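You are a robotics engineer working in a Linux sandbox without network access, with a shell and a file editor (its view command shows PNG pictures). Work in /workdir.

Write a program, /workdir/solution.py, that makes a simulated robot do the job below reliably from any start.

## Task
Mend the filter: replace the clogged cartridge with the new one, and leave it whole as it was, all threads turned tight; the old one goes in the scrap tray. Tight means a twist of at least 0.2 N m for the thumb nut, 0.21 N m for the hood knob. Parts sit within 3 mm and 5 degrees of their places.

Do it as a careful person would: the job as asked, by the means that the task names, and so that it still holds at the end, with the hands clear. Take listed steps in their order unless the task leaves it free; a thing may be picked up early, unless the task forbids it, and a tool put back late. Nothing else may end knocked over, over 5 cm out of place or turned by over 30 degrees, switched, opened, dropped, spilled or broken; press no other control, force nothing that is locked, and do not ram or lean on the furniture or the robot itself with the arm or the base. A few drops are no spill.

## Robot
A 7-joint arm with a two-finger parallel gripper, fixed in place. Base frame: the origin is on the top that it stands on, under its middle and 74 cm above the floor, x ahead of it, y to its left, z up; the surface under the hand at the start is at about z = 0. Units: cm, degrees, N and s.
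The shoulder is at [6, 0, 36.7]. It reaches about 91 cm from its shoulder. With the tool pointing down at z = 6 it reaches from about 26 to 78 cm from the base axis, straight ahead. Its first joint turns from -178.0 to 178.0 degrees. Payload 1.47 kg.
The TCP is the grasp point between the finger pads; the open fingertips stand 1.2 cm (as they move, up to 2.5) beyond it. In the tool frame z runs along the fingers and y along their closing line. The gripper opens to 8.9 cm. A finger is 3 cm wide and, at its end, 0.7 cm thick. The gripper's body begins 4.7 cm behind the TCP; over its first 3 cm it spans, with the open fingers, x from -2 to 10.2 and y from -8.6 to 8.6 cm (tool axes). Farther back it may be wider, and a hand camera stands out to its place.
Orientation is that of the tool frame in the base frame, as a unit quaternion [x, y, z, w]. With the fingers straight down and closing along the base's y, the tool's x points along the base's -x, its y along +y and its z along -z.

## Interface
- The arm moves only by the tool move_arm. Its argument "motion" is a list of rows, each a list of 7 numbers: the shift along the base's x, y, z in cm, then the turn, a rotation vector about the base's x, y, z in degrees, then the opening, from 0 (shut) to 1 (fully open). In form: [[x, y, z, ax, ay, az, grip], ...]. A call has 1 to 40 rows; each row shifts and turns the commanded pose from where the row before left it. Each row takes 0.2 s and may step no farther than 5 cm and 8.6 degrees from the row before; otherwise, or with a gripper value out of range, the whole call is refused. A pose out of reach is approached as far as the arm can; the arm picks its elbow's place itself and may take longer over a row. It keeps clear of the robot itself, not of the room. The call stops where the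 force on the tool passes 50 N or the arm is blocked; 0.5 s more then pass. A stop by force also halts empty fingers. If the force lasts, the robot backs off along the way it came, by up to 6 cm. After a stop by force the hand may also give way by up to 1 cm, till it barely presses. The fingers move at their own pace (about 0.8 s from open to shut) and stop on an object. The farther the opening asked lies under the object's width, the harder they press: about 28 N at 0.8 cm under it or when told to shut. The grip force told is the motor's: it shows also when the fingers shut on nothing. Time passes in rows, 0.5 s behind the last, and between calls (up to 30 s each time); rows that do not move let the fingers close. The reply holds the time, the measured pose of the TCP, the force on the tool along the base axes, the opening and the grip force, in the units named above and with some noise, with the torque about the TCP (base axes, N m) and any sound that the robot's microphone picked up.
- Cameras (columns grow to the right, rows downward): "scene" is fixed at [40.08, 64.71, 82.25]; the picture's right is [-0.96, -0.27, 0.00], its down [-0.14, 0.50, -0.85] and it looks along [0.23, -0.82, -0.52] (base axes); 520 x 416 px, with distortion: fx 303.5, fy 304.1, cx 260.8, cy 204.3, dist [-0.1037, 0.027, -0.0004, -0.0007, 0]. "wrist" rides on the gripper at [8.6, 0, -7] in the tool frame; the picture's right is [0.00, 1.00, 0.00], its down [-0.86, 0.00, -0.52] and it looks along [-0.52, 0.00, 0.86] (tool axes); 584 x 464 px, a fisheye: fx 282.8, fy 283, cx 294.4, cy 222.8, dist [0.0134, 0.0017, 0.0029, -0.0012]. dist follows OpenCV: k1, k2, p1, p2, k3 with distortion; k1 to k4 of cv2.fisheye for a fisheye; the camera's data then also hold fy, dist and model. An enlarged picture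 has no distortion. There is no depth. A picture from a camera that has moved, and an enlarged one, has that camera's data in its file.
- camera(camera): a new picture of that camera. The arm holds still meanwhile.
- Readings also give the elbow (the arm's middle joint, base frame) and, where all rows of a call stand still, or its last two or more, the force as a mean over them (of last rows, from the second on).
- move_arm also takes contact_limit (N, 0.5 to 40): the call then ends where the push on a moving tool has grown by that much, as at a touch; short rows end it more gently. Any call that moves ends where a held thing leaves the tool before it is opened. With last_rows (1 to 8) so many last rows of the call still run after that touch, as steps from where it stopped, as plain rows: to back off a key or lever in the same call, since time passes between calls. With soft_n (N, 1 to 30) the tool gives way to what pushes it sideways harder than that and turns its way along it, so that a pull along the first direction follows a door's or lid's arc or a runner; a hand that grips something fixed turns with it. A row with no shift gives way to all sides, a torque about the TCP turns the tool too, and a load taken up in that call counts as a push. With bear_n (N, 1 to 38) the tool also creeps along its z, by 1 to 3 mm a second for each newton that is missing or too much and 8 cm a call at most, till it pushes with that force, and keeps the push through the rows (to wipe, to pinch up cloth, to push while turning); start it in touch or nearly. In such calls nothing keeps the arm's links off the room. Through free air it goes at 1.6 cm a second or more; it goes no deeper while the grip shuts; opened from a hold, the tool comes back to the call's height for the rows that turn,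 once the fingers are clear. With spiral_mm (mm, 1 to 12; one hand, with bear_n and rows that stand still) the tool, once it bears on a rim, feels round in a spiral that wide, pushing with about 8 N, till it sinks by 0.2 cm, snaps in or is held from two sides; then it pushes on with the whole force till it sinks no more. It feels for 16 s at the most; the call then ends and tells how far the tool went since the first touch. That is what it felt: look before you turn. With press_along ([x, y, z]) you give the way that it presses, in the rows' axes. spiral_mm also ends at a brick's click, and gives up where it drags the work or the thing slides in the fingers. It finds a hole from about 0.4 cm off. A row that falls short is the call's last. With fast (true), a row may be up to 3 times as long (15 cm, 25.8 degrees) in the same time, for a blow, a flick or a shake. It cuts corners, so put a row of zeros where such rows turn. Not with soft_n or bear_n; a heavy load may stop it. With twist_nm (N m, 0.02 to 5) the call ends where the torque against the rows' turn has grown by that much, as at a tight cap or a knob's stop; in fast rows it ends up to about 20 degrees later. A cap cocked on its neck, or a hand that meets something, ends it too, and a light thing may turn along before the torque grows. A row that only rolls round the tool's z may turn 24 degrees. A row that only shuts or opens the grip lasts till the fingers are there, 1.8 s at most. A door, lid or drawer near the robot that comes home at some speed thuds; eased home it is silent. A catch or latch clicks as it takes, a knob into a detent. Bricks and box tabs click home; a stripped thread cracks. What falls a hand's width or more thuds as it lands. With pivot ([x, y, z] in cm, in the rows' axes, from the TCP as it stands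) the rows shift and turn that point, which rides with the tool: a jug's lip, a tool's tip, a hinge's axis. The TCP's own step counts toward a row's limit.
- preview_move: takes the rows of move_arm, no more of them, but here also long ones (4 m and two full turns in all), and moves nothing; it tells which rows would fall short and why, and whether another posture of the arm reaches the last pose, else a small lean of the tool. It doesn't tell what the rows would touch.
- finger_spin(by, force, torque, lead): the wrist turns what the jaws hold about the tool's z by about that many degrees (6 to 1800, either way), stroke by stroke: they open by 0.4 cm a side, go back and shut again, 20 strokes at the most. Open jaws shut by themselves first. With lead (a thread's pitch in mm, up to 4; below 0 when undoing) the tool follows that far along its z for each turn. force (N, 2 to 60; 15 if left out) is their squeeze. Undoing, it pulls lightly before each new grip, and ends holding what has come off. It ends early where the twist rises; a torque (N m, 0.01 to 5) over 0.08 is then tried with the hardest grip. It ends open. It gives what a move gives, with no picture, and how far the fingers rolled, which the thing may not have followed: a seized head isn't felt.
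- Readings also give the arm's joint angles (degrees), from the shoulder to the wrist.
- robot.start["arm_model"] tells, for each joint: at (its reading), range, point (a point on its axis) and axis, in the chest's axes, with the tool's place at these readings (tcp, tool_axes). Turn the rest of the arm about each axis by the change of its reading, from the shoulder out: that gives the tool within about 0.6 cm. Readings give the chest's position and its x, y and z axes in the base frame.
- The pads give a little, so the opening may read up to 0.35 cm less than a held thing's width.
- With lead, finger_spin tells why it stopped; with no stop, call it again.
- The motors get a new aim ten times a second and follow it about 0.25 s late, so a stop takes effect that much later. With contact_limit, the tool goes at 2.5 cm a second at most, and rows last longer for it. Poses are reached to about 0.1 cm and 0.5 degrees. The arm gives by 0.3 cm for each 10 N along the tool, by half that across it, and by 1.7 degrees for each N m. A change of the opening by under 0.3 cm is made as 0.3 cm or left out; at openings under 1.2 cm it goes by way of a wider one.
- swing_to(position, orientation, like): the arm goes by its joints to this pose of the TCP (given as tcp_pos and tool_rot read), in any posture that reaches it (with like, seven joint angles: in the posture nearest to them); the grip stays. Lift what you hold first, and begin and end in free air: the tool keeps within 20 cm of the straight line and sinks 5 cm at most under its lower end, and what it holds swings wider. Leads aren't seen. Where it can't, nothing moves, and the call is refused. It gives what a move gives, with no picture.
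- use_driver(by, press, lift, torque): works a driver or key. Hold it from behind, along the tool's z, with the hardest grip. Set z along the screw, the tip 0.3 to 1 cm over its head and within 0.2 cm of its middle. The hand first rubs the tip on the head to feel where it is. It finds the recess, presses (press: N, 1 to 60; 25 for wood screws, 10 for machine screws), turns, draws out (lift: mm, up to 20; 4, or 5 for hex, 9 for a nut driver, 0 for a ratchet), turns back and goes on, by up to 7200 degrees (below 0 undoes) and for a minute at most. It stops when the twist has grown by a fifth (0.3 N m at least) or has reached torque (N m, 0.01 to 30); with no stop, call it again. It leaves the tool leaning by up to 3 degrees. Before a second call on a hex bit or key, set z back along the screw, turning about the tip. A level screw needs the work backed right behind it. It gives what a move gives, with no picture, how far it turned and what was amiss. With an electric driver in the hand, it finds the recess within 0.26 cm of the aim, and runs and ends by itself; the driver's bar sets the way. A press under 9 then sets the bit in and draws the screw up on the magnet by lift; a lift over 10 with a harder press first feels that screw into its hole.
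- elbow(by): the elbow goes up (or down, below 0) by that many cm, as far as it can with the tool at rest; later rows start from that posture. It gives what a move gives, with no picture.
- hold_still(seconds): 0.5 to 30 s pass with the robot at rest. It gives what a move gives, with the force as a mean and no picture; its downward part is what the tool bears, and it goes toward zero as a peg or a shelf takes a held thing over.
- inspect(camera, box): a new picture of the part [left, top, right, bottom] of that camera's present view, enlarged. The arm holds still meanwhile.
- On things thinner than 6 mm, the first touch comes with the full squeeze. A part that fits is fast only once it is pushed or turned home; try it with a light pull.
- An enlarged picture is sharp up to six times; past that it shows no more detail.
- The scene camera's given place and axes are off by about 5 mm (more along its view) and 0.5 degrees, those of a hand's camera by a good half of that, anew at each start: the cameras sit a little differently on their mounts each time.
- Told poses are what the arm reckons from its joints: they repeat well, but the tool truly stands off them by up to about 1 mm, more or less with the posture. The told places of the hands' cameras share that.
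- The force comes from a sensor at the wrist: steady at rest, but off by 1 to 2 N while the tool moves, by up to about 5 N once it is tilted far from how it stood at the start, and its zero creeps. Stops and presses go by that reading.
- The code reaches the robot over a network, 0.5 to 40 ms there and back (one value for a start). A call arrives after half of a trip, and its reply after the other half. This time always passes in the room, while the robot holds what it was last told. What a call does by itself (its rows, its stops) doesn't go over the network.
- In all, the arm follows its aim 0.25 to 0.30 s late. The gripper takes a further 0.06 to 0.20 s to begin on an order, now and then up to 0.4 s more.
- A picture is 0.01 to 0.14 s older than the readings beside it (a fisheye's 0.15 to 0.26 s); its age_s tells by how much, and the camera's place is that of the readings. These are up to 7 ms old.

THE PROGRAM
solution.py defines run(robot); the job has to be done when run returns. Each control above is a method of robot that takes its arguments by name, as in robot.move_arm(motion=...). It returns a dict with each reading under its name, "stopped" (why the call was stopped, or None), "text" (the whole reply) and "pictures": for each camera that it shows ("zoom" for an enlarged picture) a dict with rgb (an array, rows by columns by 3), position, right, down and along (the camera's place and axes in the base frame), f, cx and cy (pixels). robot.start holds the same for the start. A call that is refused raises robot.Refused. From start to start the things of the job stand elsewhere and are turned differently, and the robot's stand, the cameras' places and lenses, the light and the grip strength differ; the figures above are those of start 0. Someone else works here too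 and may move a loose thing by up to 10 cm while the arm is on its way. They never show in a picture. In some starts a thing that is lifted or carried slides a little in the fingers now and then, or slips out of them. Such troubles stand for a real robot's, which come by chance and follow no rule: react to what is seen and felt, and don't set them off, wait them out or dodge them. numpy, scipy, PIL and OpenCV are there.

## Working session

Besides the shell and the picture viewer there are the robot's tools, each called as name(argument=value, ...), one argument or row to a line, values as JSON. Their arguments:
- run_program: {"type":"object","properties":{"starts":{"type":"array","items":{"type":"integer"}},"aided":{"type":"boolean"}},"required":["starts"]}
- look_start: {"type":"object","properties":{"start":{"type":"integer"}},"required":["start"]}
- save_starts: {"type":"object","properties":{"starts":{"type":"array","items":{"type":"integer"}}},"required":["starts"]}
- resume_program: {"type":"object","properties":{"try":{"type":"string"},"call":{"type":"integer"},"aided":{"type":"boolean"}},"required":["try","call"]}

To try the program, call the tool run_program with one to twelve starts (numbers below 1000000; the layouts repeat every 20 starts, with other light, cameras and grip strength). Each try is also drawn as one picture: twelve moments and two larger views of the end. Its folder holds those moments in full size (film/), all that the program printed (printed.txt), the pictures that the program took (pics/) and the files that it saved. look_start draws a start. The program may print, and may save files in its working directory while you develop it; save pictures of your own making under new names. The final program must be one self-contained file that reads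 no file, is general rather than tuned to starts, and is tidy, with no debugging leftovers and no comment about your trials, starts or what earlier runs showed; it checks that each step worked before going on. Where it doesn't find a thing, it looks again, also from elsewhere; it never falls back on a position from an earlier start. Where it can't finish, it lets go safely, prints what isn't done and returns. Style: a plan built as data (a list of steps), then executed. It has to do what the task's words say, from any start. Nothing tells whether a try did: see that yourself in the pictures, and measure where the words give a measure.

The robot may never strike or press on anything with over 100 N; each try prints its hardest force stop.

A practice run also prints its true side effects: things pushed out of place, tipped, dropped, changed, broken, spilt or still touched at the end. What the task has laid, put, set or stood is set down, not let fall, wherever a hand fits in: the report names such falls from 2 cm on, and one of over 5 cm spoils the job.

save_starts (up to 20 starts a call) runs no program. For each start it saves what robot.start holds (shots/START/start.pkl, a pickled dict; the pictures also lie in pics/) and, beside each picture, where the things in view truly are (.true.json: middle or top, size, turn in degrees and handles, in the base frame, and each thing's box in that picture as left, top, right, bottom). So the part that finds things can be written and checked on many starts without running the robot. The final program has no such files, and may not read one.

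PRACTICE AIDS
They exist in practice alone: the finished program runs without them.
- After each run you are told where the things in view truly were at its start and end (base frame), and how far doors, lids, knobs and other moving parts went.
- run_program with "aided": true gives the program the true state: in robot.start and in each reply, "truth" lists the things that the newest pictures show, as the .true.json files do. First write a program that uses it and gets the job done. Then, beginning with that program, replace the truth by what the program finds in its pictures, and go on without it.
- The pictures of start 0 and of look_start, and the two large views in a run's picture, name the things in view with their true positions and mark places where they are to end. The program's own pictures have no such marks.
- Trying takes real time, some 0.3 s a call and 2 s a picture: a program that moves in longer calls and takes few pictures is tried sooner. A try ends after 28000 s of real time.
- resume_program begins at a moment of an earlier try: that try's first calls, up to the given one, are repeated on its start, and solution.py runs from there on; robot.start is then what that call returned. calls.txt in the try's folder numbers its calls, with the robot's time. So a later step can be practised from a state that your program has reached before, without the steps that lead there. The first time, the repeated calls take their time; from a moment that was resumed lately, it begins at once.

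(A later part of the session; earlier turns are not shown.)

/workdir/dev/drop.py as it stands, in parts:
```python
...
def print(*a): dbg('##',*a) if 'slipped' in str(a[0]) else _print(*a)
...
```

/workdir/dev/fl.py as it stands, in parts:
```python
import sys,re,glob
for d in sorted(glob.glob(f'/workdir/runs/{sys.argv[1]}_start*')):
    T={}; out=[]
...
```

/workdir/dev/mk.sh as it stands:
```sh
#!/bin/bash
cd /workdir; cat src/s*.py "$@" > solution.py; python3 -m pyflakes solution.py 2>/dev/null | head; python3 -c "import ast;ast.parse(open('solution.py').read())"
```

View /workdir/runs/046_start159/film.png

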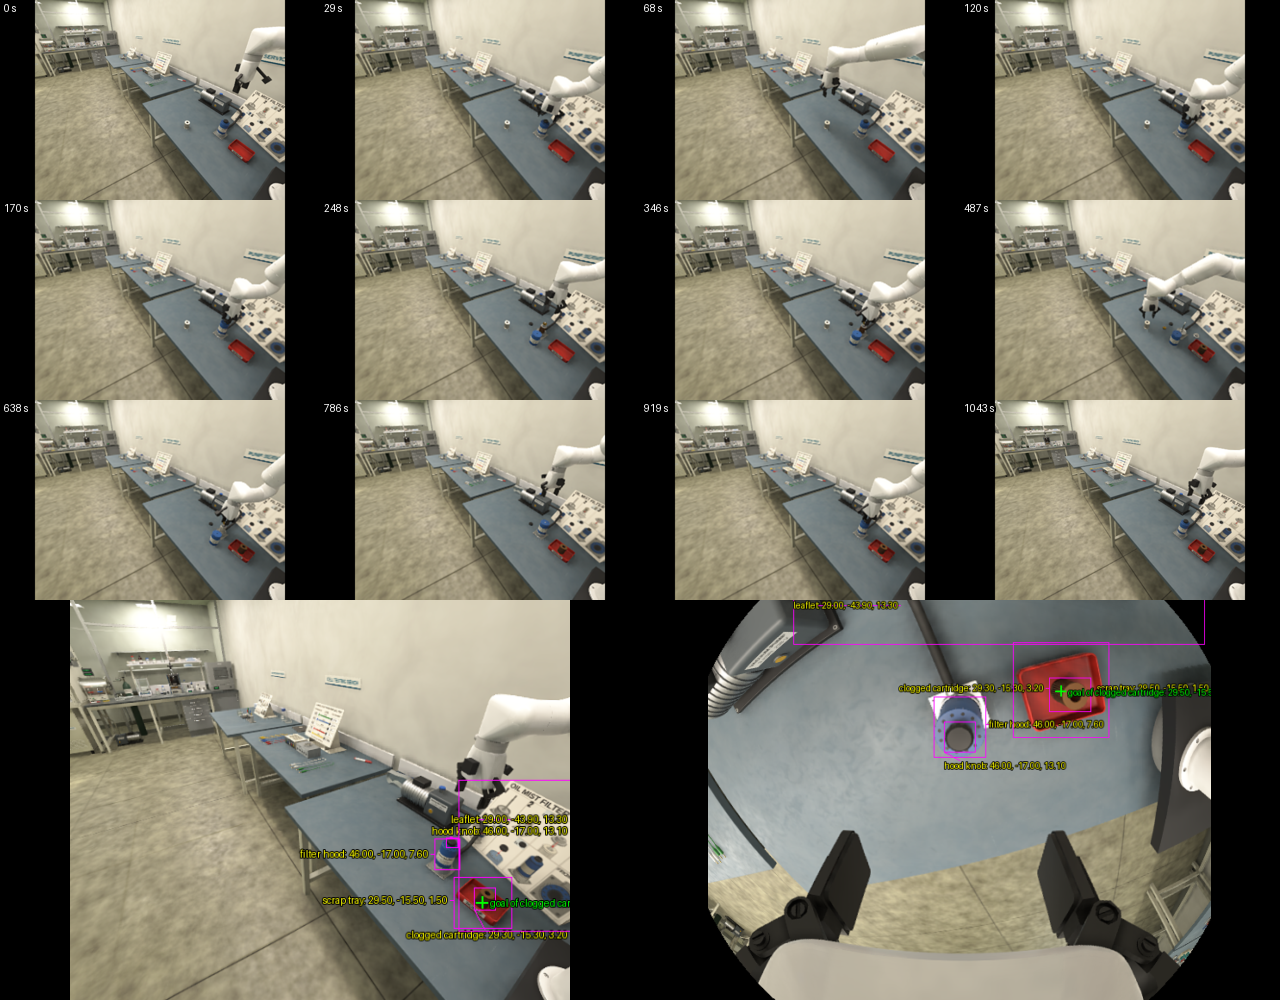

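```bash
cd /workdir; ls runs/046_start159; ls runs/046_start159/pics | tail -70 | tr '\n' ' '; sed -n 1,12p runs/046_start159/calls.txt | cut -c1-200; tail -20 runs/046_start159/calls.txt | cut -c1-200
```

```text
calls.txt
film
film.png
pics
printed.txt
solution.py
383_zoom.json 383_zoom.png 389_zoom.json 389_zoom.png 396_zoom.json 396_zoom.png 402_zoom.json 402_zoom.png 412_zoom.json 412_zoom.png 419_zoom.json 419_zoom.png 427_zoom.json 427_zoom.png 434_zoom.json 434_zoom.png 442_zoom.json 442_zoom.png 497_zoom.json 497_zoom.png 504_zoom.json 504_zoom.png 528_zoom.json 528_zoom.png 536_zoom.json 536_zoom.png 543_zoom.json 543_zoom.png 546_zoom.json 546_zoom.png 549_zoom.json 549_zoom.png 552_zoom.json 552_zoom.png 556_zoom.json 556_zoom.png 563_zoom.json 563_zoom.png 572_zoom.json 572_zoom.png 580_zoom.json 580_zoom.png 589_zoom.json 589_zoom.png 593_wrist.json 593_wrist.png 597_wrist.json 597_wrist.png 600_wrist.json 600_wrist.png 608_zoom.json 608_zoom.png 612_zoom.json 612_zoom.png 621_zoom.json 621_zoom.png 629_zoom.json 629_zoom.png 686_zoom.json 686_zoom.png 690_zoom.json 690_zoom.png 708_zoom.json 708_zoom.png 710_zoom.json 710_zoom.png 713_zoom.json 713_zoom.png 717_zoom.json 717_zoom.png 1 0.0 s camera
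2 0.1 s camera
3 4.1 s swing_to
4 5.3 s move_arm
5 5.3 s inspect
6 7.0 s move_arm
7 11.0 s move_arm
8 11.7 s move_arm
9 13.0 s move_arm
10 14.2 s move_arm
11 15.4 s move_arm
12 15.4 s inspect
643 1019.5 s move_arm
644 1020.3 s move_arm
645 1021.0 s move_arm
646 1022.2 s move_arm
647 1023.1 s move_arm
648 1024.5 s move_arm
649 1026.9 s move_arm
650 1028.0 s move_arm
651 1028.1 s inspect
652 1031.8 s move_arm
653 1031.9 s inspect
654 1035.7 s move_arm
655 1036.8 s move_arm
656 1036.8 s inspect
657 1038.1 s move_arm
658 1039.4 s move_arm
659 1040.6 s move_arm
660 1040.6 s inspect
661 1041.4 s move_arm
662 1042.8 s move_arm
```

```bash
cd /workdir; cat > dev/inner.py <<'EOF'
import glob,json,sys,cv2,numpy as np
tiles=[]
for d in sorted(glob.glob(f'/workdir/runs/{sys.argv[1]}_start*')):
    best=None
    for f in sorted(glob.glob(d+'/pics/*_zoom.png'),key=lambda f:int(f.split('/')[-1].split('_')[0])):
        im=cv2.imread(f); h,w=im.shape[:2]
        c=np.log(im[int(.38*h):int(.62*h),int(.38*w):int(.62*w)].astype(float)+8)
        brass=((c[...,2]-c[...,0])>0.55)&((c[...,1]-(c[...,2]+c[...,0])/2)>0.1)
        if brass.mean()>0.3: best=im
    t=cv2.resize(best,(320,320),interpolation=cv2.INTER_AREA); cv2.putText(t,d.split('start')[1],(5,20),0,0.7,(0,0,255),2); tiles.append(t)
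while len(tiles)%4: tiles.append(0*tiles[0])
cv2.imwrite('/tmp/inner.png',np.vstack([np.hstack(tiles[i:i+4]) for i in range(0,len(tiles),4)]))
EOF
python3 dev/inner.py 046
```

```text
(no output)
```

View /tmp/inner.png

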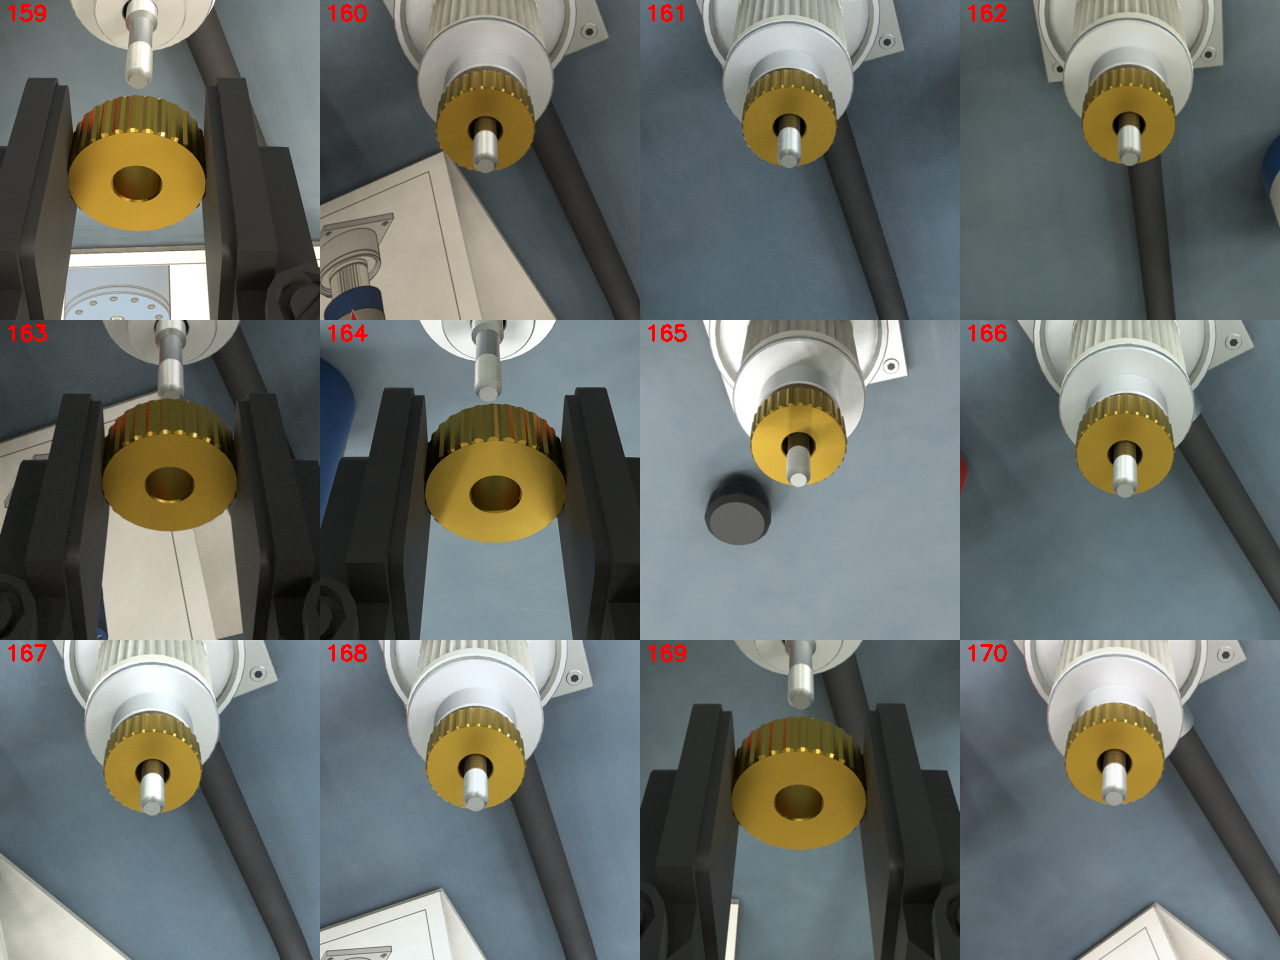

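```bash
cd /workdir; sed -i 's/c=np.log(im\[int(.38\*h):int(.62\*h),int(.38\*w):int(.62\*w)\]/c=np.log(im[int(.25*h):int(.55*h),int(.38*w):int(.62*w)]/' dev/inner.py; python3 dev/inner.py 046
```

```text
(no output)
```

View /tmp/inner.png

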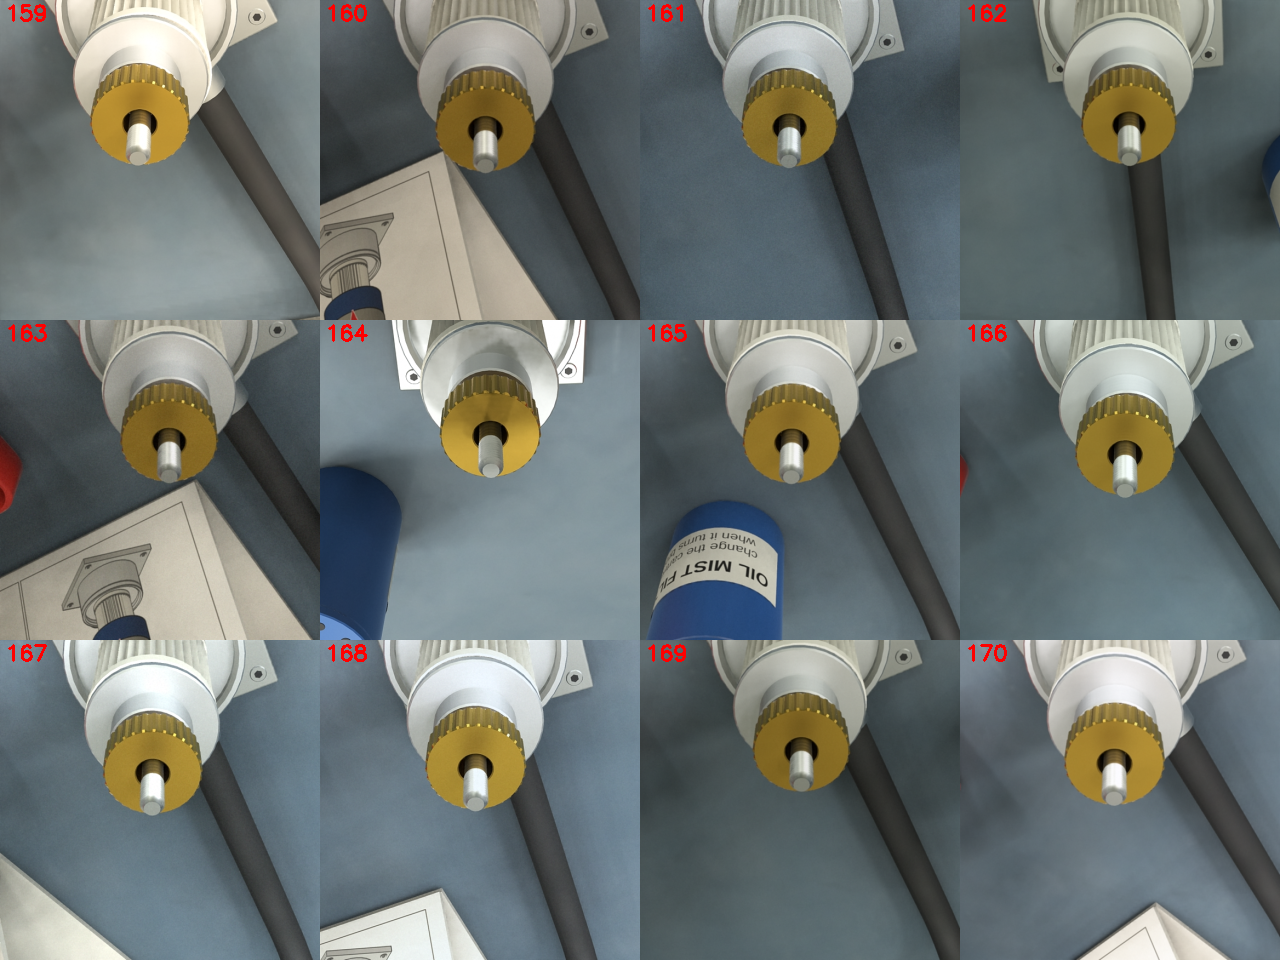

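run_program(
  starts=[171,172,173,174,175,176,177,178,179,180,181,182],
)

```text
start 171: the program ran to its end; ended at 1440 s after 886 calls; force stops 1, the hardest at 50 N; side effects: none; picture: runs/047_start171/film.png
truly, at the start (base frame, cm): new cartridge middle [63.8, -21.0, 2.8], turned -167.0 degrees; filter hood middle [46.0, -17.0, 7.6], turned 180.0 degrees; hood knob middle [46.0, -17.0, 13.1], turned 180.0 degrees; scrap top [29.5, -15.5, 0.4], turned 180.0 degrees; scrap tray middle [29.5, -15.5, 1.5], turned 180.0 degrees
truly, at the end (base frame, cm): filter hood middle [46.0, -17.0, 7.6], turned -177.0 degrees; hood knob middle [46.0, -17.0, 13.1], turned -98.0 degrees; clogged cartridge middle [29.2, -15.4, 3.2], turned 178.0 degrees; scrap top [29.5, -15.5, 0.4], turned 180.0 degrees; scrap tray middle [29.5, -15.5, 1.5], turned 180.0 degrees; leaflet middle [14.7, -39.5, 13.3], turned 168.0 degrees
Done: find the filter
Done: find the scrap tray and the new cartridge
Done: take off the hood knob
Done: take off the hood
Done: take off the thumb nut
Done: take off the clamp disc
Done: put the clogged cartridge in the scrap tray
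Done: put on the new cartridge
Done: put on the clamp disc
Done: screw on the thumb nut
Done: tighten the thumb nut
Done: put on the hood
Done: turn the hood as it was
The hood knob slipped out of the fingers; looking for it.
Done: screw on the hood knob
Done: tighten the hood knob
Done: see that the hood has stayed in place

start 172: the program ran to its end; ended at 883 s after 573 calls; force stops 0; side effects: none; picture: runs/047_start172/film.png
truly, at the start (base frame, cm): new cartridge middle [75.4, 11.6, 2.8], turned 16.0 degrees; filter hood middle [56.0, -2.0, 7.6], turned 180.0 degrees; hood knob middle [56.0, -2.0, 13.1], turned 180.0 degrees; scrap top [39.5, -0.5, 0.4], turned 180.0 degrees; scrap tray middle [39.5, -0.5, 1.5], turned 180.0 degrees
truly, at the end (base frame, cm): filter hood middle [56.0, -2.1, 7.6], turned 179.0 degrees; hood knob middle [56.0, -2.0, 13.1], turned -154.0 degrees; clogged cartridge middle [39.4, -0.4, 3.2], turned 178.0 degrees; scrap top [39.5, -0.5, 0.4], turned 180.0 degrees; scrap tray middle [39.5, -0.5, 1.5], turned 180.0 degrees; leaflet middle [28.1, -29.3, 13.3], turned 168.0 degrees
Done: find the filter
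Done: find the scrap tray and the new cartridge
Done: take off the hood knob
Done: take off the hood
Done: take off the thumb nut
Done: take off the clamp disc
Done: put the clogged cartridge in the scrap tray
Done: put on the new cartridge
Done: put on the clamp disc
Done: screw on the thumb nut
Done: tighten the thumb nut
Done: put on the hood
Done: turn the hood as it was
Done: screw on the hood knob
Done: tighten the hood knob
Done: see that the hood has stayed in place

start 173: the program ran to its end; ended at 928 s after 610 calls; force stops 0; side effects: none; picture: runs/047_start173/film.png
truly, at the start (base frame, cm): new cartridge middle [62.4, -5.4, 2.8], turned 96.0 degrees; filter hood middle [51.0, 3.0, 7.6], turned 180.0 degrees; hood knob middle [51.0, 3.0, 13.1], turned 180.0 degrees; scrap top [34.5, 4.5, 0.4], turned 180.0 degrees; leaflet middle [25.2, -23.7, 13.3], turned -177.0 degrees; scrap tray middle [34.5, 4.5, 1.5], turned 180.0 degrees
truly, at the end (base frame, cm): filter hood middle [51.0, 3.0, 7.6], turned 180.0 degrees; hood knob middle [51.0, 3.0, 13.1], turned 15.0 degrees; clogged cartridge middle [34.1, 4.7, 3.2], turned -175.0 degrees; scrap top [34.5, 4.5, 0.4], turned 180.0 degrees; scrap tray middle [34.5, 4.5, 1.5], turned 180.0 degrees; leaflet middle [25.2, -23.7, 13.3], turned -177.0 degrees
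Done: find the filter
Done: find the scrap tray and the new cartridge
Done: take off the hood knob
Done: take off the hood
Done: take off the thumb nut
Done: take off the clamp disc
Done: put the clogged cartridge in the scrap tray
Done: put on the new cartridge
Done: put on the clamp disc
Done: screw on the thumb nut
Done: tighten the thumb nut
Done: put on the hood
Done: turn the hood as it was
Done: screw on the hood knob
Done: tighten the hood knob
Done: see that the hood has stayed in place

start 174: the program ran to its end; ended at 880 s after 578 calls; force stops 0; side effects: none; picture: runs/047_start174/film.png
truly, at the start (base frame, cm): new cartridge middle [56.1, -15.2, 2.8], turned -157.0 degrees; filter hood middle [46.0, -7.0, 7.6], turned -180.0 degrees; hood knob middle [46.0, -7.0, 13.1], turned -180.0 degrees; scrap top [29.5, -5.5, 0.4], turned -180.0 degrees
truly, at the end (base frame, cm): filter hood middle [46.0, -7.0, 7.6], turned 180.0 degrees; hood knob middle [46.0, -7.0, 13.1], turned 54.0 degrees; clogged cartridge middle [29.1, -5.5, 3.2], turned -176.0 degrees; scrap top [29.5, -5.5, 0.4], turned 180.0 degrees; scrap tray middle [29.5, -5.5, 1.5], turned 180.0 degrees
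Done: find the filter
Done: find the scrap tray and the new cartridge
Done: take off the hood knob
Done: take off the hood
Done: take off the thumb nut
Done: take off the clamp disc
Done: put the clogged cartridge in the scrap tray
Done: put on the new cartridge
Done: put on the clamp disc
Done: screw on the thumb nut
Done: tighten the thumb nut
Done: put on the hood
Done: turn the hood as it was
Done: screw on the hood knob
Done: tighten the hood knob
Done: see that the hood has stayed in place

start 175: the program ran to its end; ended at 888 s after 573 calls; force stops 0; side effects: none; picture: runs/047_start175/film.png
truly, at the start (base frame, cm): new cartridge middle [69.3, 15.8, 2.8], turned 120.0 degrees; filter hood middle [56.0, -2.0, 7.6], turned -180.0 degrees; hood knob middle [56.0, -2.0, 13.1], turned -180.0 degrees; scrap top [39.5, -0.5, 0.4], turned -180.0 degrees; scrap tray middle [39.5, -0.5, 1.5], turned -180.0 degrees; leaflet middle [32.7, -21.7, 13.3], turned 176.0 degrees
truly, at the end (base frame, cm): filter hood middle [56.0, -2.0, 7.6], turned -180.0 degrees; hood knob middle [56.0, -2.0, 13.1], turned 80.0 degrees; clogged cartridge middle [39.2, -0.6, 3.2], turned -144.0 degrees; scrap top [39.5, -0.5, 0.4], turned -180.0 degrees; scrap tray middle [39.5, -0.5, 1.5], turned -180.0 degrees; leaflet middle [32.7, -21.7, 13.3], turned 176.0 degrees
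Done: find the filter
Done: find the scrap tray and the new cartridge
Done: take off the hood knob
Done: take off the hood
Done: take off the thumb nut
Done: take off the clamp disc
Done: put the clogged cartridge in the scrap tray
Done: put on the new cartridge
Done: put on the clamp disc
Done: screw on the thumb nut
Done: tighten the thumb nut
Done: put on the hood
Done: turn the hood as it was
Done: screw on the hood knob
Done: tighten the hood knob
Done: see that the hood has stayed in place

start 176: the program ran to its end; ended at 973 s after 660 calls; force stops 0; side effects: none; picture: runs/047_start176/film.png
truly, at the start (base frame, cm): new cartridge middle [49.2, -17.9, 2.8], turned 161.0 degrees; filter hood middle [46.0, -7.0, 7.6], turned 180.0 degrees; hood knob middle [46.0, -7.0, 13.1], turned 180.0 degrees; scrap top [29.5, -5.5, 0.4], turned 180.0 degrees; scrap tray middle [29.5, -5.5, 1.5], turned 180.0 degrees
truly, at the end (base frame, cm): filter hood middle [46.0, -7.0, 7.6], turned 180.0 degrees; hood knob middle [46.0, -7.0, 13.1], turned 70.0 degrees; clogged cartridge middle [29.3, -5.3, 3.2], turned -176.0 degrees; scrap top [29.5, -5.5, 0.4], turned 180.0 degrees; scrap tray middle [29.5, -5.5, 1.5], turned 180.0 degrees
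Done: find the filter
Done: find the scrap tray and the new cartridge
Done: take off the hood knob
Done: take off the hood
Done: take off the thumb nut
Done: take off the clamp disc
Done: put the clogged cartridge in the scrap tray
Done: put on the new cartridge
Done: put on the clamp disc
Done: screw on the thumb nut
Done: tighten the thumb nut
Done: put on the hood
Done: turn the hood as it was
Done: screw on the hood knob
Done: tighten the hood knob
Done: see that the hood has stayed in place

start 177: the program ran to its end; ended at 841 s after 552 calls; force stops 0; side effects: none; picture: runs/047_start177/film.png
truly, at the start (base frame, cm): new cartridge middle [41.9, -16.3, 2.8], turned 125.0 degrees; filter hood middle [51.0, -7.0, 7.6], turned -180.0 degrees; hood knob middle [51.0, -7.0, 13.1], turned -180.0 degrees; scrap top [34.5, -5.5, 0.4], turned -180.0 degrees; scrap tray middle [34.5, -5.5, 1.5], turned -180.0 degrees
truly, at the end (base frame, cm): filter hood middle [51.0, -7.0, 7.6], turned 180.0 degrees; hood knob middle [51.0, -7.0, 13.1], turned -131.0 degrees; clogged cartridge middle [34.3, -5.5, 3.2], turned 177.0 degrees; scrap top [34.5, -5.5, 0.4], turned 180.0 degrees; scrap tray middle [34.5, -5.5, 1.5], turned 180.0 degrees
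Done: find the filter
Done: find the scrap tray and the new cartridge
Done: take off the hood knob
Done: take off the hood
Done: take off the thumb nut
Done: take off the clamp disc
Done: put the clogged cartridge in the scrap tray
Done: put on the new cartridge
Done: put on the clamp disc
Done: screw on the thumb nut
Done: tighten the thumb nut
Done: put on the hood
Done: turn the hood as it was
Done: screw on the hood knob
Done: tighten the hood knob
Done: see that the hood has stayed in place

start 178: the program ran to its end; ended at 1579 s after 937 calls; force stops 0; side effects: none; picture: runs/047_start178/film.png
truly, at the start (base frame, cm): new cartridge middle [68.8, -24.4, 2.8], turned -30.0 degrees; filter hood middle [56.0, -17.0, 7.6], turned -180.0 degrees; hood knob middle [56.0, -17.0, 13.1], turned -180.0 degrees; scrap top [39.5, -15.5, 0.4], turned -180.0 degrees; leaflet middle [20.3, -33.4, 13.3], turned 180.0 degrees; scrap tray middle [39.5, -15.5, 1.5], turned -180.0 degrees
truly, at the end (base frame, cm): filter hood middle [56.0, -17.0, 7.6], turned -180.0 degrees; hood knob middle [56.0, -17.0, 13.1], turned 42.0 degrees; clogged cartridge middle [39.4, -15.3, 3.2], turned -135.0 degrees; scrap top [39.5, -15.5, 0.4], turned 180.0 degrees; scrap tray middle [39.5, -15.5, 1.5], turned 180.0 degrees
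Done: find the filter
Done: find the scrap tray and the new cartridge
Done: take off the hood knob
Done: take off the hood
Done: take off the thumb nut
Done: take off the clamp disc
Done: put the clogged cartridge in the scrap tray
Done: put on the new cartridge
Done: put on the clamp disc
The thumb nut slipped out of the fingers; looking for it.
The thumb nut slipped out of the fingers; looking for it.
The thumb nut slipped out of the fingers; looking for it.
Done: screw on the thumb nut
Done: tighten the thumb nut
Done: put on the hood
Done: turn the hood as it was
Done: screw on the hood knob
Done: tighten the hood knob
Done: see that the hood has stayed in place

start 179: the program ran to its end; ended at 885 s after 583 calls; force stops 0; side effects: none; picture: runs/047_start179/film.png
truly, at the start (base frame, cm): new cartridge middle [65.1, -0.1, 2.8], turned 126.0 degrees; filter hood middle [46.0, -17.0, 7.6], turned 180.0 degrees; hood knob middle [46.0, -17.0, 13.1], turned 180.0 degrees; scrap top [29.5, -15.5, 0.4], turned 180.0 degrees; scrap tray middle [29.5, -15.5, 1.5], turned 180.0 degrees
truly, at the end (base frame, cm): filter hood middle [46.0, -17.1, 7.6], turned -180.0 degrees; hood knob middle [46.0, -17.0, 13.1], turned 22.0 degrees; clogged cartridge middle [29.1, -15.2, 3.2], turned 178.0 degrees; scrap top [29.5, -15.5, 0.4], turned 180.0 degrees; scrap tray middle [29.5, -15.5, 1.5], turned 180.0 degrees; leaflet middle [29.0, -43.9, 13.3], turned 162.0 degrees
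Done: find the filter
Done: find the scrap tray and the new cartridge
Done: take off the hood knob
Done: take off the hood
Done: take off the thumb nut
Done: take off the clamp disc
Done: put the clogged cartridge in the scrap tray
Done: put on the new cartridge
Done: put on the clamp disc
Done: screw on the thumb nut
Done: tighten the thumb nut
Done: put on the hood
Done: turn the hood as it was
Done: screw on the hood knob
Done: tighten the hood knob
Done: see that the hood has stayed in place

start 180: the program ran to its end; ended at 927 s after 581 calls; force stops 0; side effects: none; picture: runs/047_start180/film.png
truly, at the start (base frame, cm): new cartridge middle [56.0, -16.3, 2.8], turned 97.0 degrees; filter hood middle [46.0, -12.0, 7.6], turned -180.0 degrees; hood knob middle [46.0, -12.0, 13.1], turned -180.0 degrees; scrap top [29.5, -10.5, 0.4], turned -180.0 degrees
truly, at the end (base frame, cm): filter hood middle [46.0, -12.0, 7.6], turned 179.0 degrees; hood knob middle [46.0, -12.0, 13.1], turned 53.0 degrees; clogged cartridge middle [29.1, -10.6, 3.2], turned -172.0 degrees; scrap top [29.5, -10.5, 0.4], turned -180.0 degrees; scrap tray middle [29.5, -10.5, 1.5], turned -180.0 degrees; leaflet middle [20.7, -29.2, 13.3], turned -177.0 degrees
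Done: find the filter
Done: find the scrap tray and the new cartridge
Done: take off the hood knob
Done: take off the hood
Done: take off the thumb nut
Done: take off the clamp disc
Done: put the clogged cartridge in the scrap tray
Done: put on the new cartridge
Done: put on the clamp disc
Done: screw on the thumb nut
Done: tighten the thumb nut
Done: put on the hood
Done: turn the hood as it was
Done: screw on the hood knob
Done: tighten the hood knob
Done: see that the hood has stayed in place

start 181: the program ran to its end; ended at 859 s after 563 calls; force stops 0; side effects: none; picture: runs/047_start181/film.png
truly, at the start (base frame, cm): new cartridge middle [54.3, 10.8, 2.8], turned 86.0 degrees; filter hood middle [56.0, -7.0, 7.6], turned 180.0 degrees; hood knob middle [56.0, -7.0, 13.1], turned 180.0 degrees; scrap top [39.5, -5.5, 0.4], turned 180.0 degrees; scrap tray middle [39.5, -5.5, 1.5], turned 180.0 degrees; leaflet middle [19.8, -25.3, 13.3], turned 171.0 degrees
truly, at the end (base frame, cm): filter hood middle [56.0, -7.0, 7.6], turned -179.0 degrees; hood knob middle [56.0, -7.0, 13.1], turned -99.0 degrees; clogged cartridge middle [39.4, -5.3, 3.2], turned -174.0 degrees; scrap top [39.5, -5.5, 0.4], turned 180.0 degrees; scrap tray middle [39.5, -5.5, 1.5], turned 180.0 degrees
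Done: find the filter
Done: find the scrap tray and the new cartridge
Done: take off the hood knob
Done: take off the hood
Done: take off the thumb nut
Done: take off the clamp disc
Done: put the clogged cartridge in the scrap tray
Done: put on the new cartridge
Done: put on the clamp disc
Done: screw on the thumb nut
Done: tighten the thumb nut
Done: put on the hood
Done: turn the hood as it was
Done: screw on the hood knob
Done: tighten the hood knob
Done: see that the hood has stayed in place

start 182: the program ran to its end; ended at 899 s after 583 calls; force stops 0; side effects: none; picture: runs/047_start182/film.png
truly, at the start (base frame, cm): new cartridge middle [38.6, 13.4, 2.8], turned 55.0 degrees; filter hood middle [41.0, 3.0, 7.6], turned 180.0 degrees; hood knob middle [41.0, 3.0, 13.1], turned 180.0 degrees; scrap top [24.5, 4.5, 0.4], turned 180.0 degrees; leaflet middle [25.1, -27.1, 13.3], turned 163.0 degrees
truly, at the end (base frame, cm): filter hood middle [41.1, 3.0, 7.6], turned -180.0 degrees; hood knob middle [41.0, 3.0, 13.1], turned 61.0 degrees; clogged cartridge middle [27.5, 5.4, 3.2], turned -167.0 degrees; scrap top [24.5, 4.5, 0.4], turned 180.0 degrees; scrap tray middle [24.5, 4.5, 1.5], turned 180.0 degrees; leaflet middle [25.1, -27.1, 13.3], turned 163.0 degrees
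Done: find the filter
Done: find the scrap tray and the new cartridge
Done: take off the hood knob
Done: take off the hood
Done: take off the thumb nut
Done: take off the clamp disc
Done: put the clogged cartridge in the scrap tray
Done: put on the new cartridge
Done: put on the clamp disc
Done: screw on the thumb nut
Done: tighten the thumb nut
Done: put on the hood
Done: turn the hood as it was
Done: screw on the hood knob
Done: tighten the hood knob
Done: see that the hood has stayed in place
```

```bash
cd /workdir; python3 dev/inner.py 047; awk '$1>=470 && $1<=800' runs/047_start171/calls.txt | awk '{printf "%s:%s:%s ", $1,$2,substr($4,1,4)} END{print ""}' | cut -c1-5200; ls runs/047_start171/film
```

```text
470:727.2:insp 471:729.1:move 472:730.2:move 473:733.2:move 474:734.8:move 475:736.4:move 476:740.5:move 477:741.7:move 478:741.7:insp 479:742.5:move 480:743.4:move 481:745.2:move 482:748.4:move 483:749.5:move 484:751.7:move 485:753.0:move 486:758.2:move 487:760.7:hold 488:761.8:move 489:763.5:move 490:764.7:move 491:764.7:insp 492:766.2:move 493:767.8:move 494:767.8:came 495:771.6:move 496:772.8:move 497:774.0:move 498:774.0:came 499:777.8:move 500:779.0:move 501:780.1:move 502:780.1:came 503:783.8:move 504:785.1:move 505:786.3:move 506:787.2:move 507:787.3:insp 508:789.6:move 509:790.8:move 510:792.0:move 511:792.9:move 512:792.9:insp 513:800.9:move 514:802.1:move 515:803.2:move 516:804.2:move 517:805.1:move 518:806.1:move 519:806.1:insp 520:807.5:move 521:810.0:move 522:811.2:move 523:812.3:move 524:813.3:move 525:813.3:insp 526:822.4:move 527:823.5:move 528:824.7:move 529:825.6:move 530:826.6:move 531:826.6:insp 532:830.2:move 533:831.6:move 534:832.7:move 535:833.7:move 536:834.6:move 537:834.6:insp 538:842.8:move 539:846.2:move 540:847.3:move 541:847.3:came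 542:851.2:move 543:852.4:move 544:852.4:came 545:856.2:move 546:857.4:move 547:857.4:came 548:859.8:move 549:863.5:move 550:864.7:move 551:865.6:move 552:865.7:insp 553:868.0:move 554:869.2:move 555:870.4:move 556:871.5:move 557:872.5:move 558:873.4:move 559:873.4:insp 560:880.7:move 561:881.8:move 562:882.8:move 563:882.8:insp 564:885.2:move 565:886.3:move 566:887.5:move 567:888.5:move 568:889.4:move 569:889.4:insp 570:897.2:move 571:898.9:move 572:900.1:move 573:901.0:move 574:902.0:move 575:902.0:insp 576:904.6:move 577:905.7:move 578:906.9:move 579:907.8:move 580:907.8:insp 581:916.2:move 582:917.4:move 583:918.4:move 584:918.4:insp 585:919.8:move 586:924.9:move 587:926.1:move 588:927.2:move 589:928.2:move 590:928.2:insp 591:936.1:move 592:937.3:move 593:937.3:came 594:941.1:move 595:942.3:move 596:942.3:came 597:946.2:move 598:946.2:came 599:949.3:move 600:950.7:move 601:951.8:move 602:952.8:move 603:953.7:move 604:953.7:insp 605:957.3:move 606:958.5:move 607:959.6:move 608:960.6:move 609:961.5:move 610:962.5:move 611:962.5:insp 612:969.7:move 613:971.4:move 614:972.6:move 615:973.5:move 616:973.6:insp 617:975.9:move 618:977.7:move 619:978.8:move 620:979.8:move 621:979.8:insp 622:987.0:move 623:988.8:move 624:989.9:move 625:991.0:move 626:992.0:move 627:993.0:move 628:993.9:move 629:993.9:insp 630:996.3:move 631:997.5:move 632:998.6:move 633:999.6:move 634:999.6:insp 635:1008.9:move 636:1010.0:move 637:1010.0:came 638:1013.9:move 639:1015.0:move 640:1015.1:came 641:1018.9:move 642:1018.9:came 643:1024.4:move 644:1026.2:move 645:1027.3:move 646:1028.3:move 647:1028.3:insp 648:1032.5:move 649:1033.6:move 650:1034.8:move 651:1035.7:move 652:1036.7:move 653:1037.6:move 654:1037.6:insp 655:1049.1:move 656:1050.3:move 657:1051.4:move 658:1052.4:move 659:1052.4:insp 660:1054.9:move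 661:1056.1:move 662:1057.2:move 663:1058.2:move 664:1059.1:move 665:1060.1:move 666:1060.1:insp 667:1067.2:move 668:1069.0:move 669:1070.1:move 670:1071.1:move 671:1071.1:insp 672:1073.5:move 673:1074.6:move 674:1075.8:move 675:1076.7:move 676:1076.7:insp 677:1084.7:move 678:1085.8:move 679:1086.8:move 680:1086.8:insp 681:1087.6:move 682:1089.4:swin 683:1091.8:move 684:1092.9:move 685:1094.1:move 686:1095.2:move 687:1096.2:move 688:1096.2:insp 689:1103.7:move 690:1104.9:move 691:1105.8:move 692:1106.8:move 693:1106.8:insp 694:1108.2:move 695:1109.4:move 696:1110.5:move 697:1111.5:move 698:1111.5:insp 699:1118.2:prev 700:1124.6:move 701:1126.3:move 702:1127.5:move 703:1128.4:move 704:1129.6:move 705:1130.7:move 706:1131.9:move 707:1140.2:move 708:1141.6:move 709:1143.1:move 710:1144.7:move 711:1146.8:move 712:1147.9:move 713:1149.1:move 714:1149.1:came 715:1150.1:prev 716:1154.2:move 717:1157.0:move 718:1158.2:move 719:1166.7:move 720:1168.7:move 721:1169.6:move 722:1171.6:hold 723:1172.8:move 724:1174.5:move 725:1176.9:move 726:1177.9:move 727:1183.4:move 728:1184.6:move 729:1185.7:move 730:1186.7:move 731:1186.7:insp 732:1188.1:move 733:1189.1:move 734:1189.1:insp 735:1190.5:move 736:1191.9:move 737:1197.4:move 738:1198.6:move 739:1199.7:move 740:1200.9:move 741:1201.8:move 742:1201.8:insp 743:1209.7:move 744:1212.0:move 745:1217.4:move 746:1218.5:move 747:1219.7:move 748:1220.6:move 749:1220.7:insp 750:1222.0:move 751:1223.4:move 752:1228.7:move 753:1229.9:move 754:1231.0:move 755:1232.0:move 756:1233.0:move 757:1233.0:insp 758:1239.2:prev 759:1240.5:move 760:1243.1:move 761:1244.2:move 762:1245.4:move 763:1246.5:move 764:1254.5:move 765:1255.4:move 766:1257.0:move 767:1258.5:move 768:1260.0:move 769:1261.1:move 770:1262.3:move 771:1262.3:came 772:1262.9:prev 773:1264.2:move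 774:1267.0:move 775:1268.1:move 776:1276.7:move 777:1278.6:move 778:1279.6:move 779:1281.6:hold 780:1282.7:move 781:1284.6:move 782:1287.2:move 783:1288.1:move 784:1293.7:move 785:1294.8:move 786:1296.0:move 787:1296.9:move 788:1297.0:insp 789:1299.0:move 790:1302.0:move 791:1302.9:move 792:1304.5:move 793:1309.0:move 794:1310.2:move 795:1310.2:insp 796:1310.9:move 797:1311.9:move 798:1314.1:move 799:1316.3:move 800:1317.4:move 
00_0s.png
01_41s.png
02_88s.png
03_139s.png
04_219s.png
05_345s.png
06_482s.png
07_661s.png
08_822s.png
09_1024s.png
10_1210s.png
11_1440s.png
```

View /workdir/runs/047_start171/film.png

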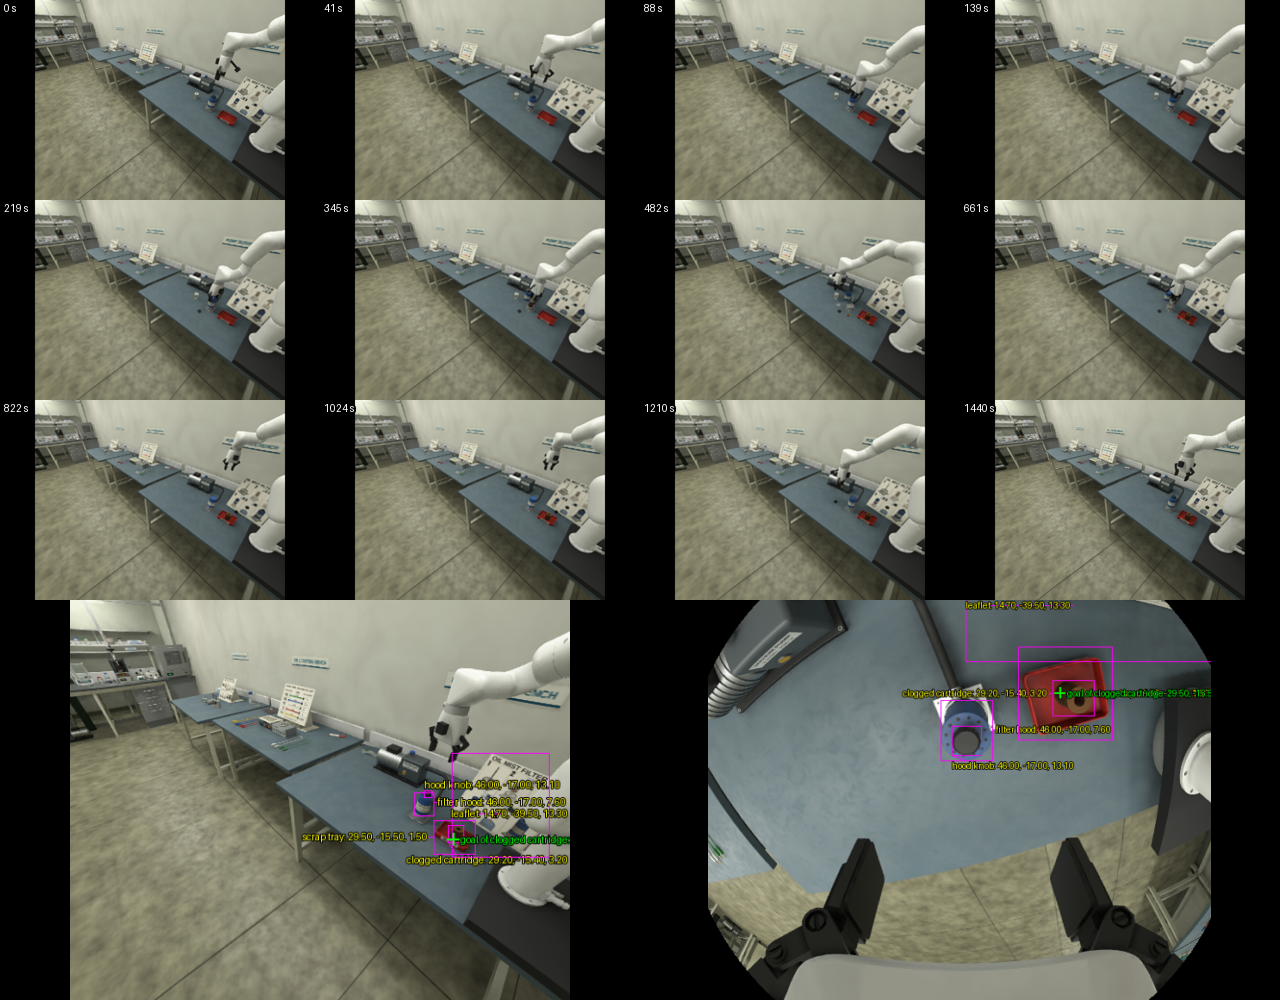

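View /tmp/inner.png

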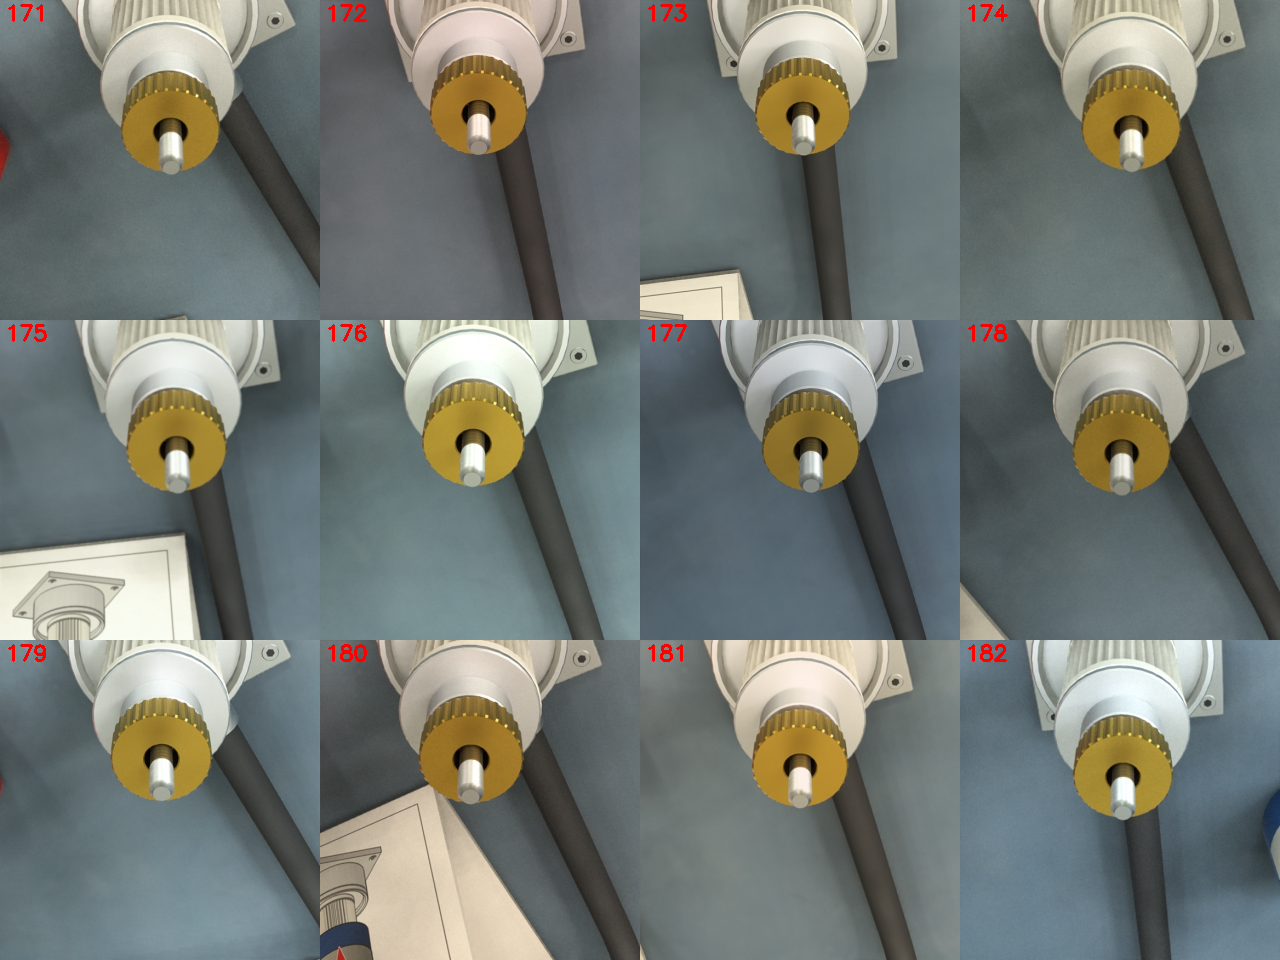

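```bash
cd /workdir; cmp solution.py dev/solution_clean_v7.py && dev/mk.sh dev/tail.py
```

```text
(no output)
```

run_program(
  starts=[171],
  aided=true,
)

```text
start 171: the program ran to its end; ended at 891 s after 595 calls; force stops 0; side effects: none; picture: runs/048_start171/film.png
truly, at the start (base frame, cm): new cartridge middle [63.8, -21.0, 2.8], turned -167.0 degrees; filter hood middle [46.0, -17.0, 7.6], turned 180.0 degrees; hood knob middle [46.0, -17.0, 13.1], turned 180.0 degrees; scrap top [29.5, -15.5, 0.4], turned 180.0 degrees; scrap tray middle [29.5, -15.5, 1.5], turned 180.0 degrees
truly, at the end (base frame, cm): filter hood middle [46.0, -17.0, 7.6], turned 178.0 degrees; hood knob middle [46.0, -17.0, 13.1], turned 62.0 degrees; clogged cartridge middle [29.4, -15.3, 3.2], turned -176.0 degrees; scrap top [29.5, -15.5, 0.4], turned 180.0 degrees; scrap tray middle [29.5, -15.5, 1.5], turned 180.0 degrees; leaflet middle [14.8, -39.4, 13.3], turned 168.0 degrees
```

```bash
cd /workdir; cat > solution.py <<'EOF'
def run(robot):
    r = robot.start
    print([l for l in r["text"].split("\n") if l.startswith(("clock", "tcp_pos", "stop", "opening", "tool_rot")) or "heard" in l])
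    for cam in ("wrist", "scene"):
        for t in robot.camera(camera=cam).get("truth") or []:
            if t["name"] in ("hood knob", "leaflet"):
                print(cam, t["name"], t.get("centre"), t.get("tilt"))
EOF
```

```text
(no output)
```

resume_program(
  try="047_start171",
  call=502,
  aided=true,
)

```text
start 171: the program ran to its end; ended at 780 s after 2 calls; force stops 1, the hardest at 50 N; side effects: none; picture: runs/049_start171/film.png
truly, at the start (base frame, cm): new cartridge middle [63.8, -21.0, 2.8], turned -167.0 degrees; filter hood middle [46.0, -17.0, 7.6], turned 180.0 degrees; hood knob middle [46.0, -17.0, 13.1], turned 180.0 degrees; scrap top [29.5, -15.5, 0.4], turned 180.0 degrees; scrap tray middle [29.5, -15.5, 1.5], turned 180.0 degrees
truly, at the end (base frame, cm): filter hood middle [46.0, -17.0, 7.6], turned -177.0 degrees; hood knob middle [26.5, -30.3, 1.0], turned 12.0 degrees; clogged cartridge middle [29.2, -15.4, 3.2], turned 178.0 degrees; scrap top [29.5, -15.5, 0.4], turned 180.0 degrees; scrap tray middle [29.5, -15.5, 1.5], turned 180.0 degrees
[]
wrist hood knob [26.5, -30.3, 1.0] 180
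scene hood knob [26.5, -30.3, 1.0] 180
```

resume_program(
  try="047_start171",
  call=697,
  aided=true,
)

```text
start 171: the program ran to its end; ended at 1112 s after 2 calls; force stops 0; side effects: none; picture: runs/050_start171/film.png
truly, at the start (base frame, cm): new cartridge middle [63.8, -21.0, 2.8], turned -167.0 degrees; filter hood middle [46.0, -17.0, 7.6], turned 180.0 degrees; hood knob middle [46.0, -17.0, 13.1], turned 180.0 degrees; scrap top [29.5, -15.5, 0.4], turned 180.0 degrees; scrap tray middle [29.5, -15.5, 1.5], turned 180.0 degrees
truly, at the end (base frame, cm): filter hood middle [46.0, -17.0, 7.6], turned -177.0 degrees; hood knob middle [26.5, -30.3, 1.0], turned 12.0 degrees; clogged cartridge middle [29.2, -15.4, 3.2], turned 178.0 degrees; scrap top [29.5, -15.5, 0.4], turned 180.0 degrees; leaflet middle [14.8, -39.4, 13.3], turned 168.0 degrees; scrap tray middle [29.5, -15.5, 1.5], turned 180.0 degrees
['clock: 1111.5', 'tcp_pos: [26.58, -30.31, 32.86]', 'tool_rot: [-0.186, 0.983, -0.001, 0.001]', 'opening: 5.16', 'stops so far: 1, the hardest at 50 N']
wrist hood knob [26.5, -30.3, 1.0] 180
wrist leaflet [14.8, -39.4, 13.3] 0
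scene hood knob [26.5, -30.3, 1.0] 180
scene leaflet [14.8, -39.4, 13.3] 0
```

resume_program(
  try="047_start171",
  call=713,
  aided=true,
)

```text
start 171: the program ran to its end; ended at 1149 s after 2 calls; force stops 0; side effects: mf knob is still touched; picture: runs/051_start171/film.png
truly, at the start (base frame, cm): new cartridge middle [63.8, -21.0, 2.8], turned -167.0 degrees; filter hood middle [46.0, -17.0, 7.6], turned 180.0 degrees; hood knob middle [46.0, -17.0, 13.1], turned 180.0 degrees; scrap top [29.5, -15.5, 0.4], turned 180.0 degrees; scrap tray middle [29.5, -15.5, 1.5], turned 180.0 degrees
truly, at the end (base frame, cm): filter hood middle [46.0, -17.0, 7.6], turned -177.0 degrees; hood knob middle [45.9, -17.1, 28.3], turned 10.0 degrees; clogged cartridge middle [29.2, -15.4, 3.2], turned 178.0 degrees; scrap top [29.5, -15.5, 0.4], turned 180.0 degrees; scrap tray middle [29.5, -15.5, 1.5], turned 180.0 degrees; leaflet middle [14.7, -39.5, 13.3], turned 168.0 degrees
['clock: 1149.1', 'tcp_pos: [45.98, -17.07, 30.03]', 'tool_rot: [0.82, 0.572, 0.0, 0.0]', 'opening: 3.21', 'stops so far: 1, the hardest at 50 N']
wrist hood knob [45.9, -17.1, 28.3] 170
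wrist leaflet [14.7, -39.5, 13.3] 0
scene hood knob [45.9, -17.1, 28.3] 170
scene leaflet [14.7, -39.5, 13.3] 0
```

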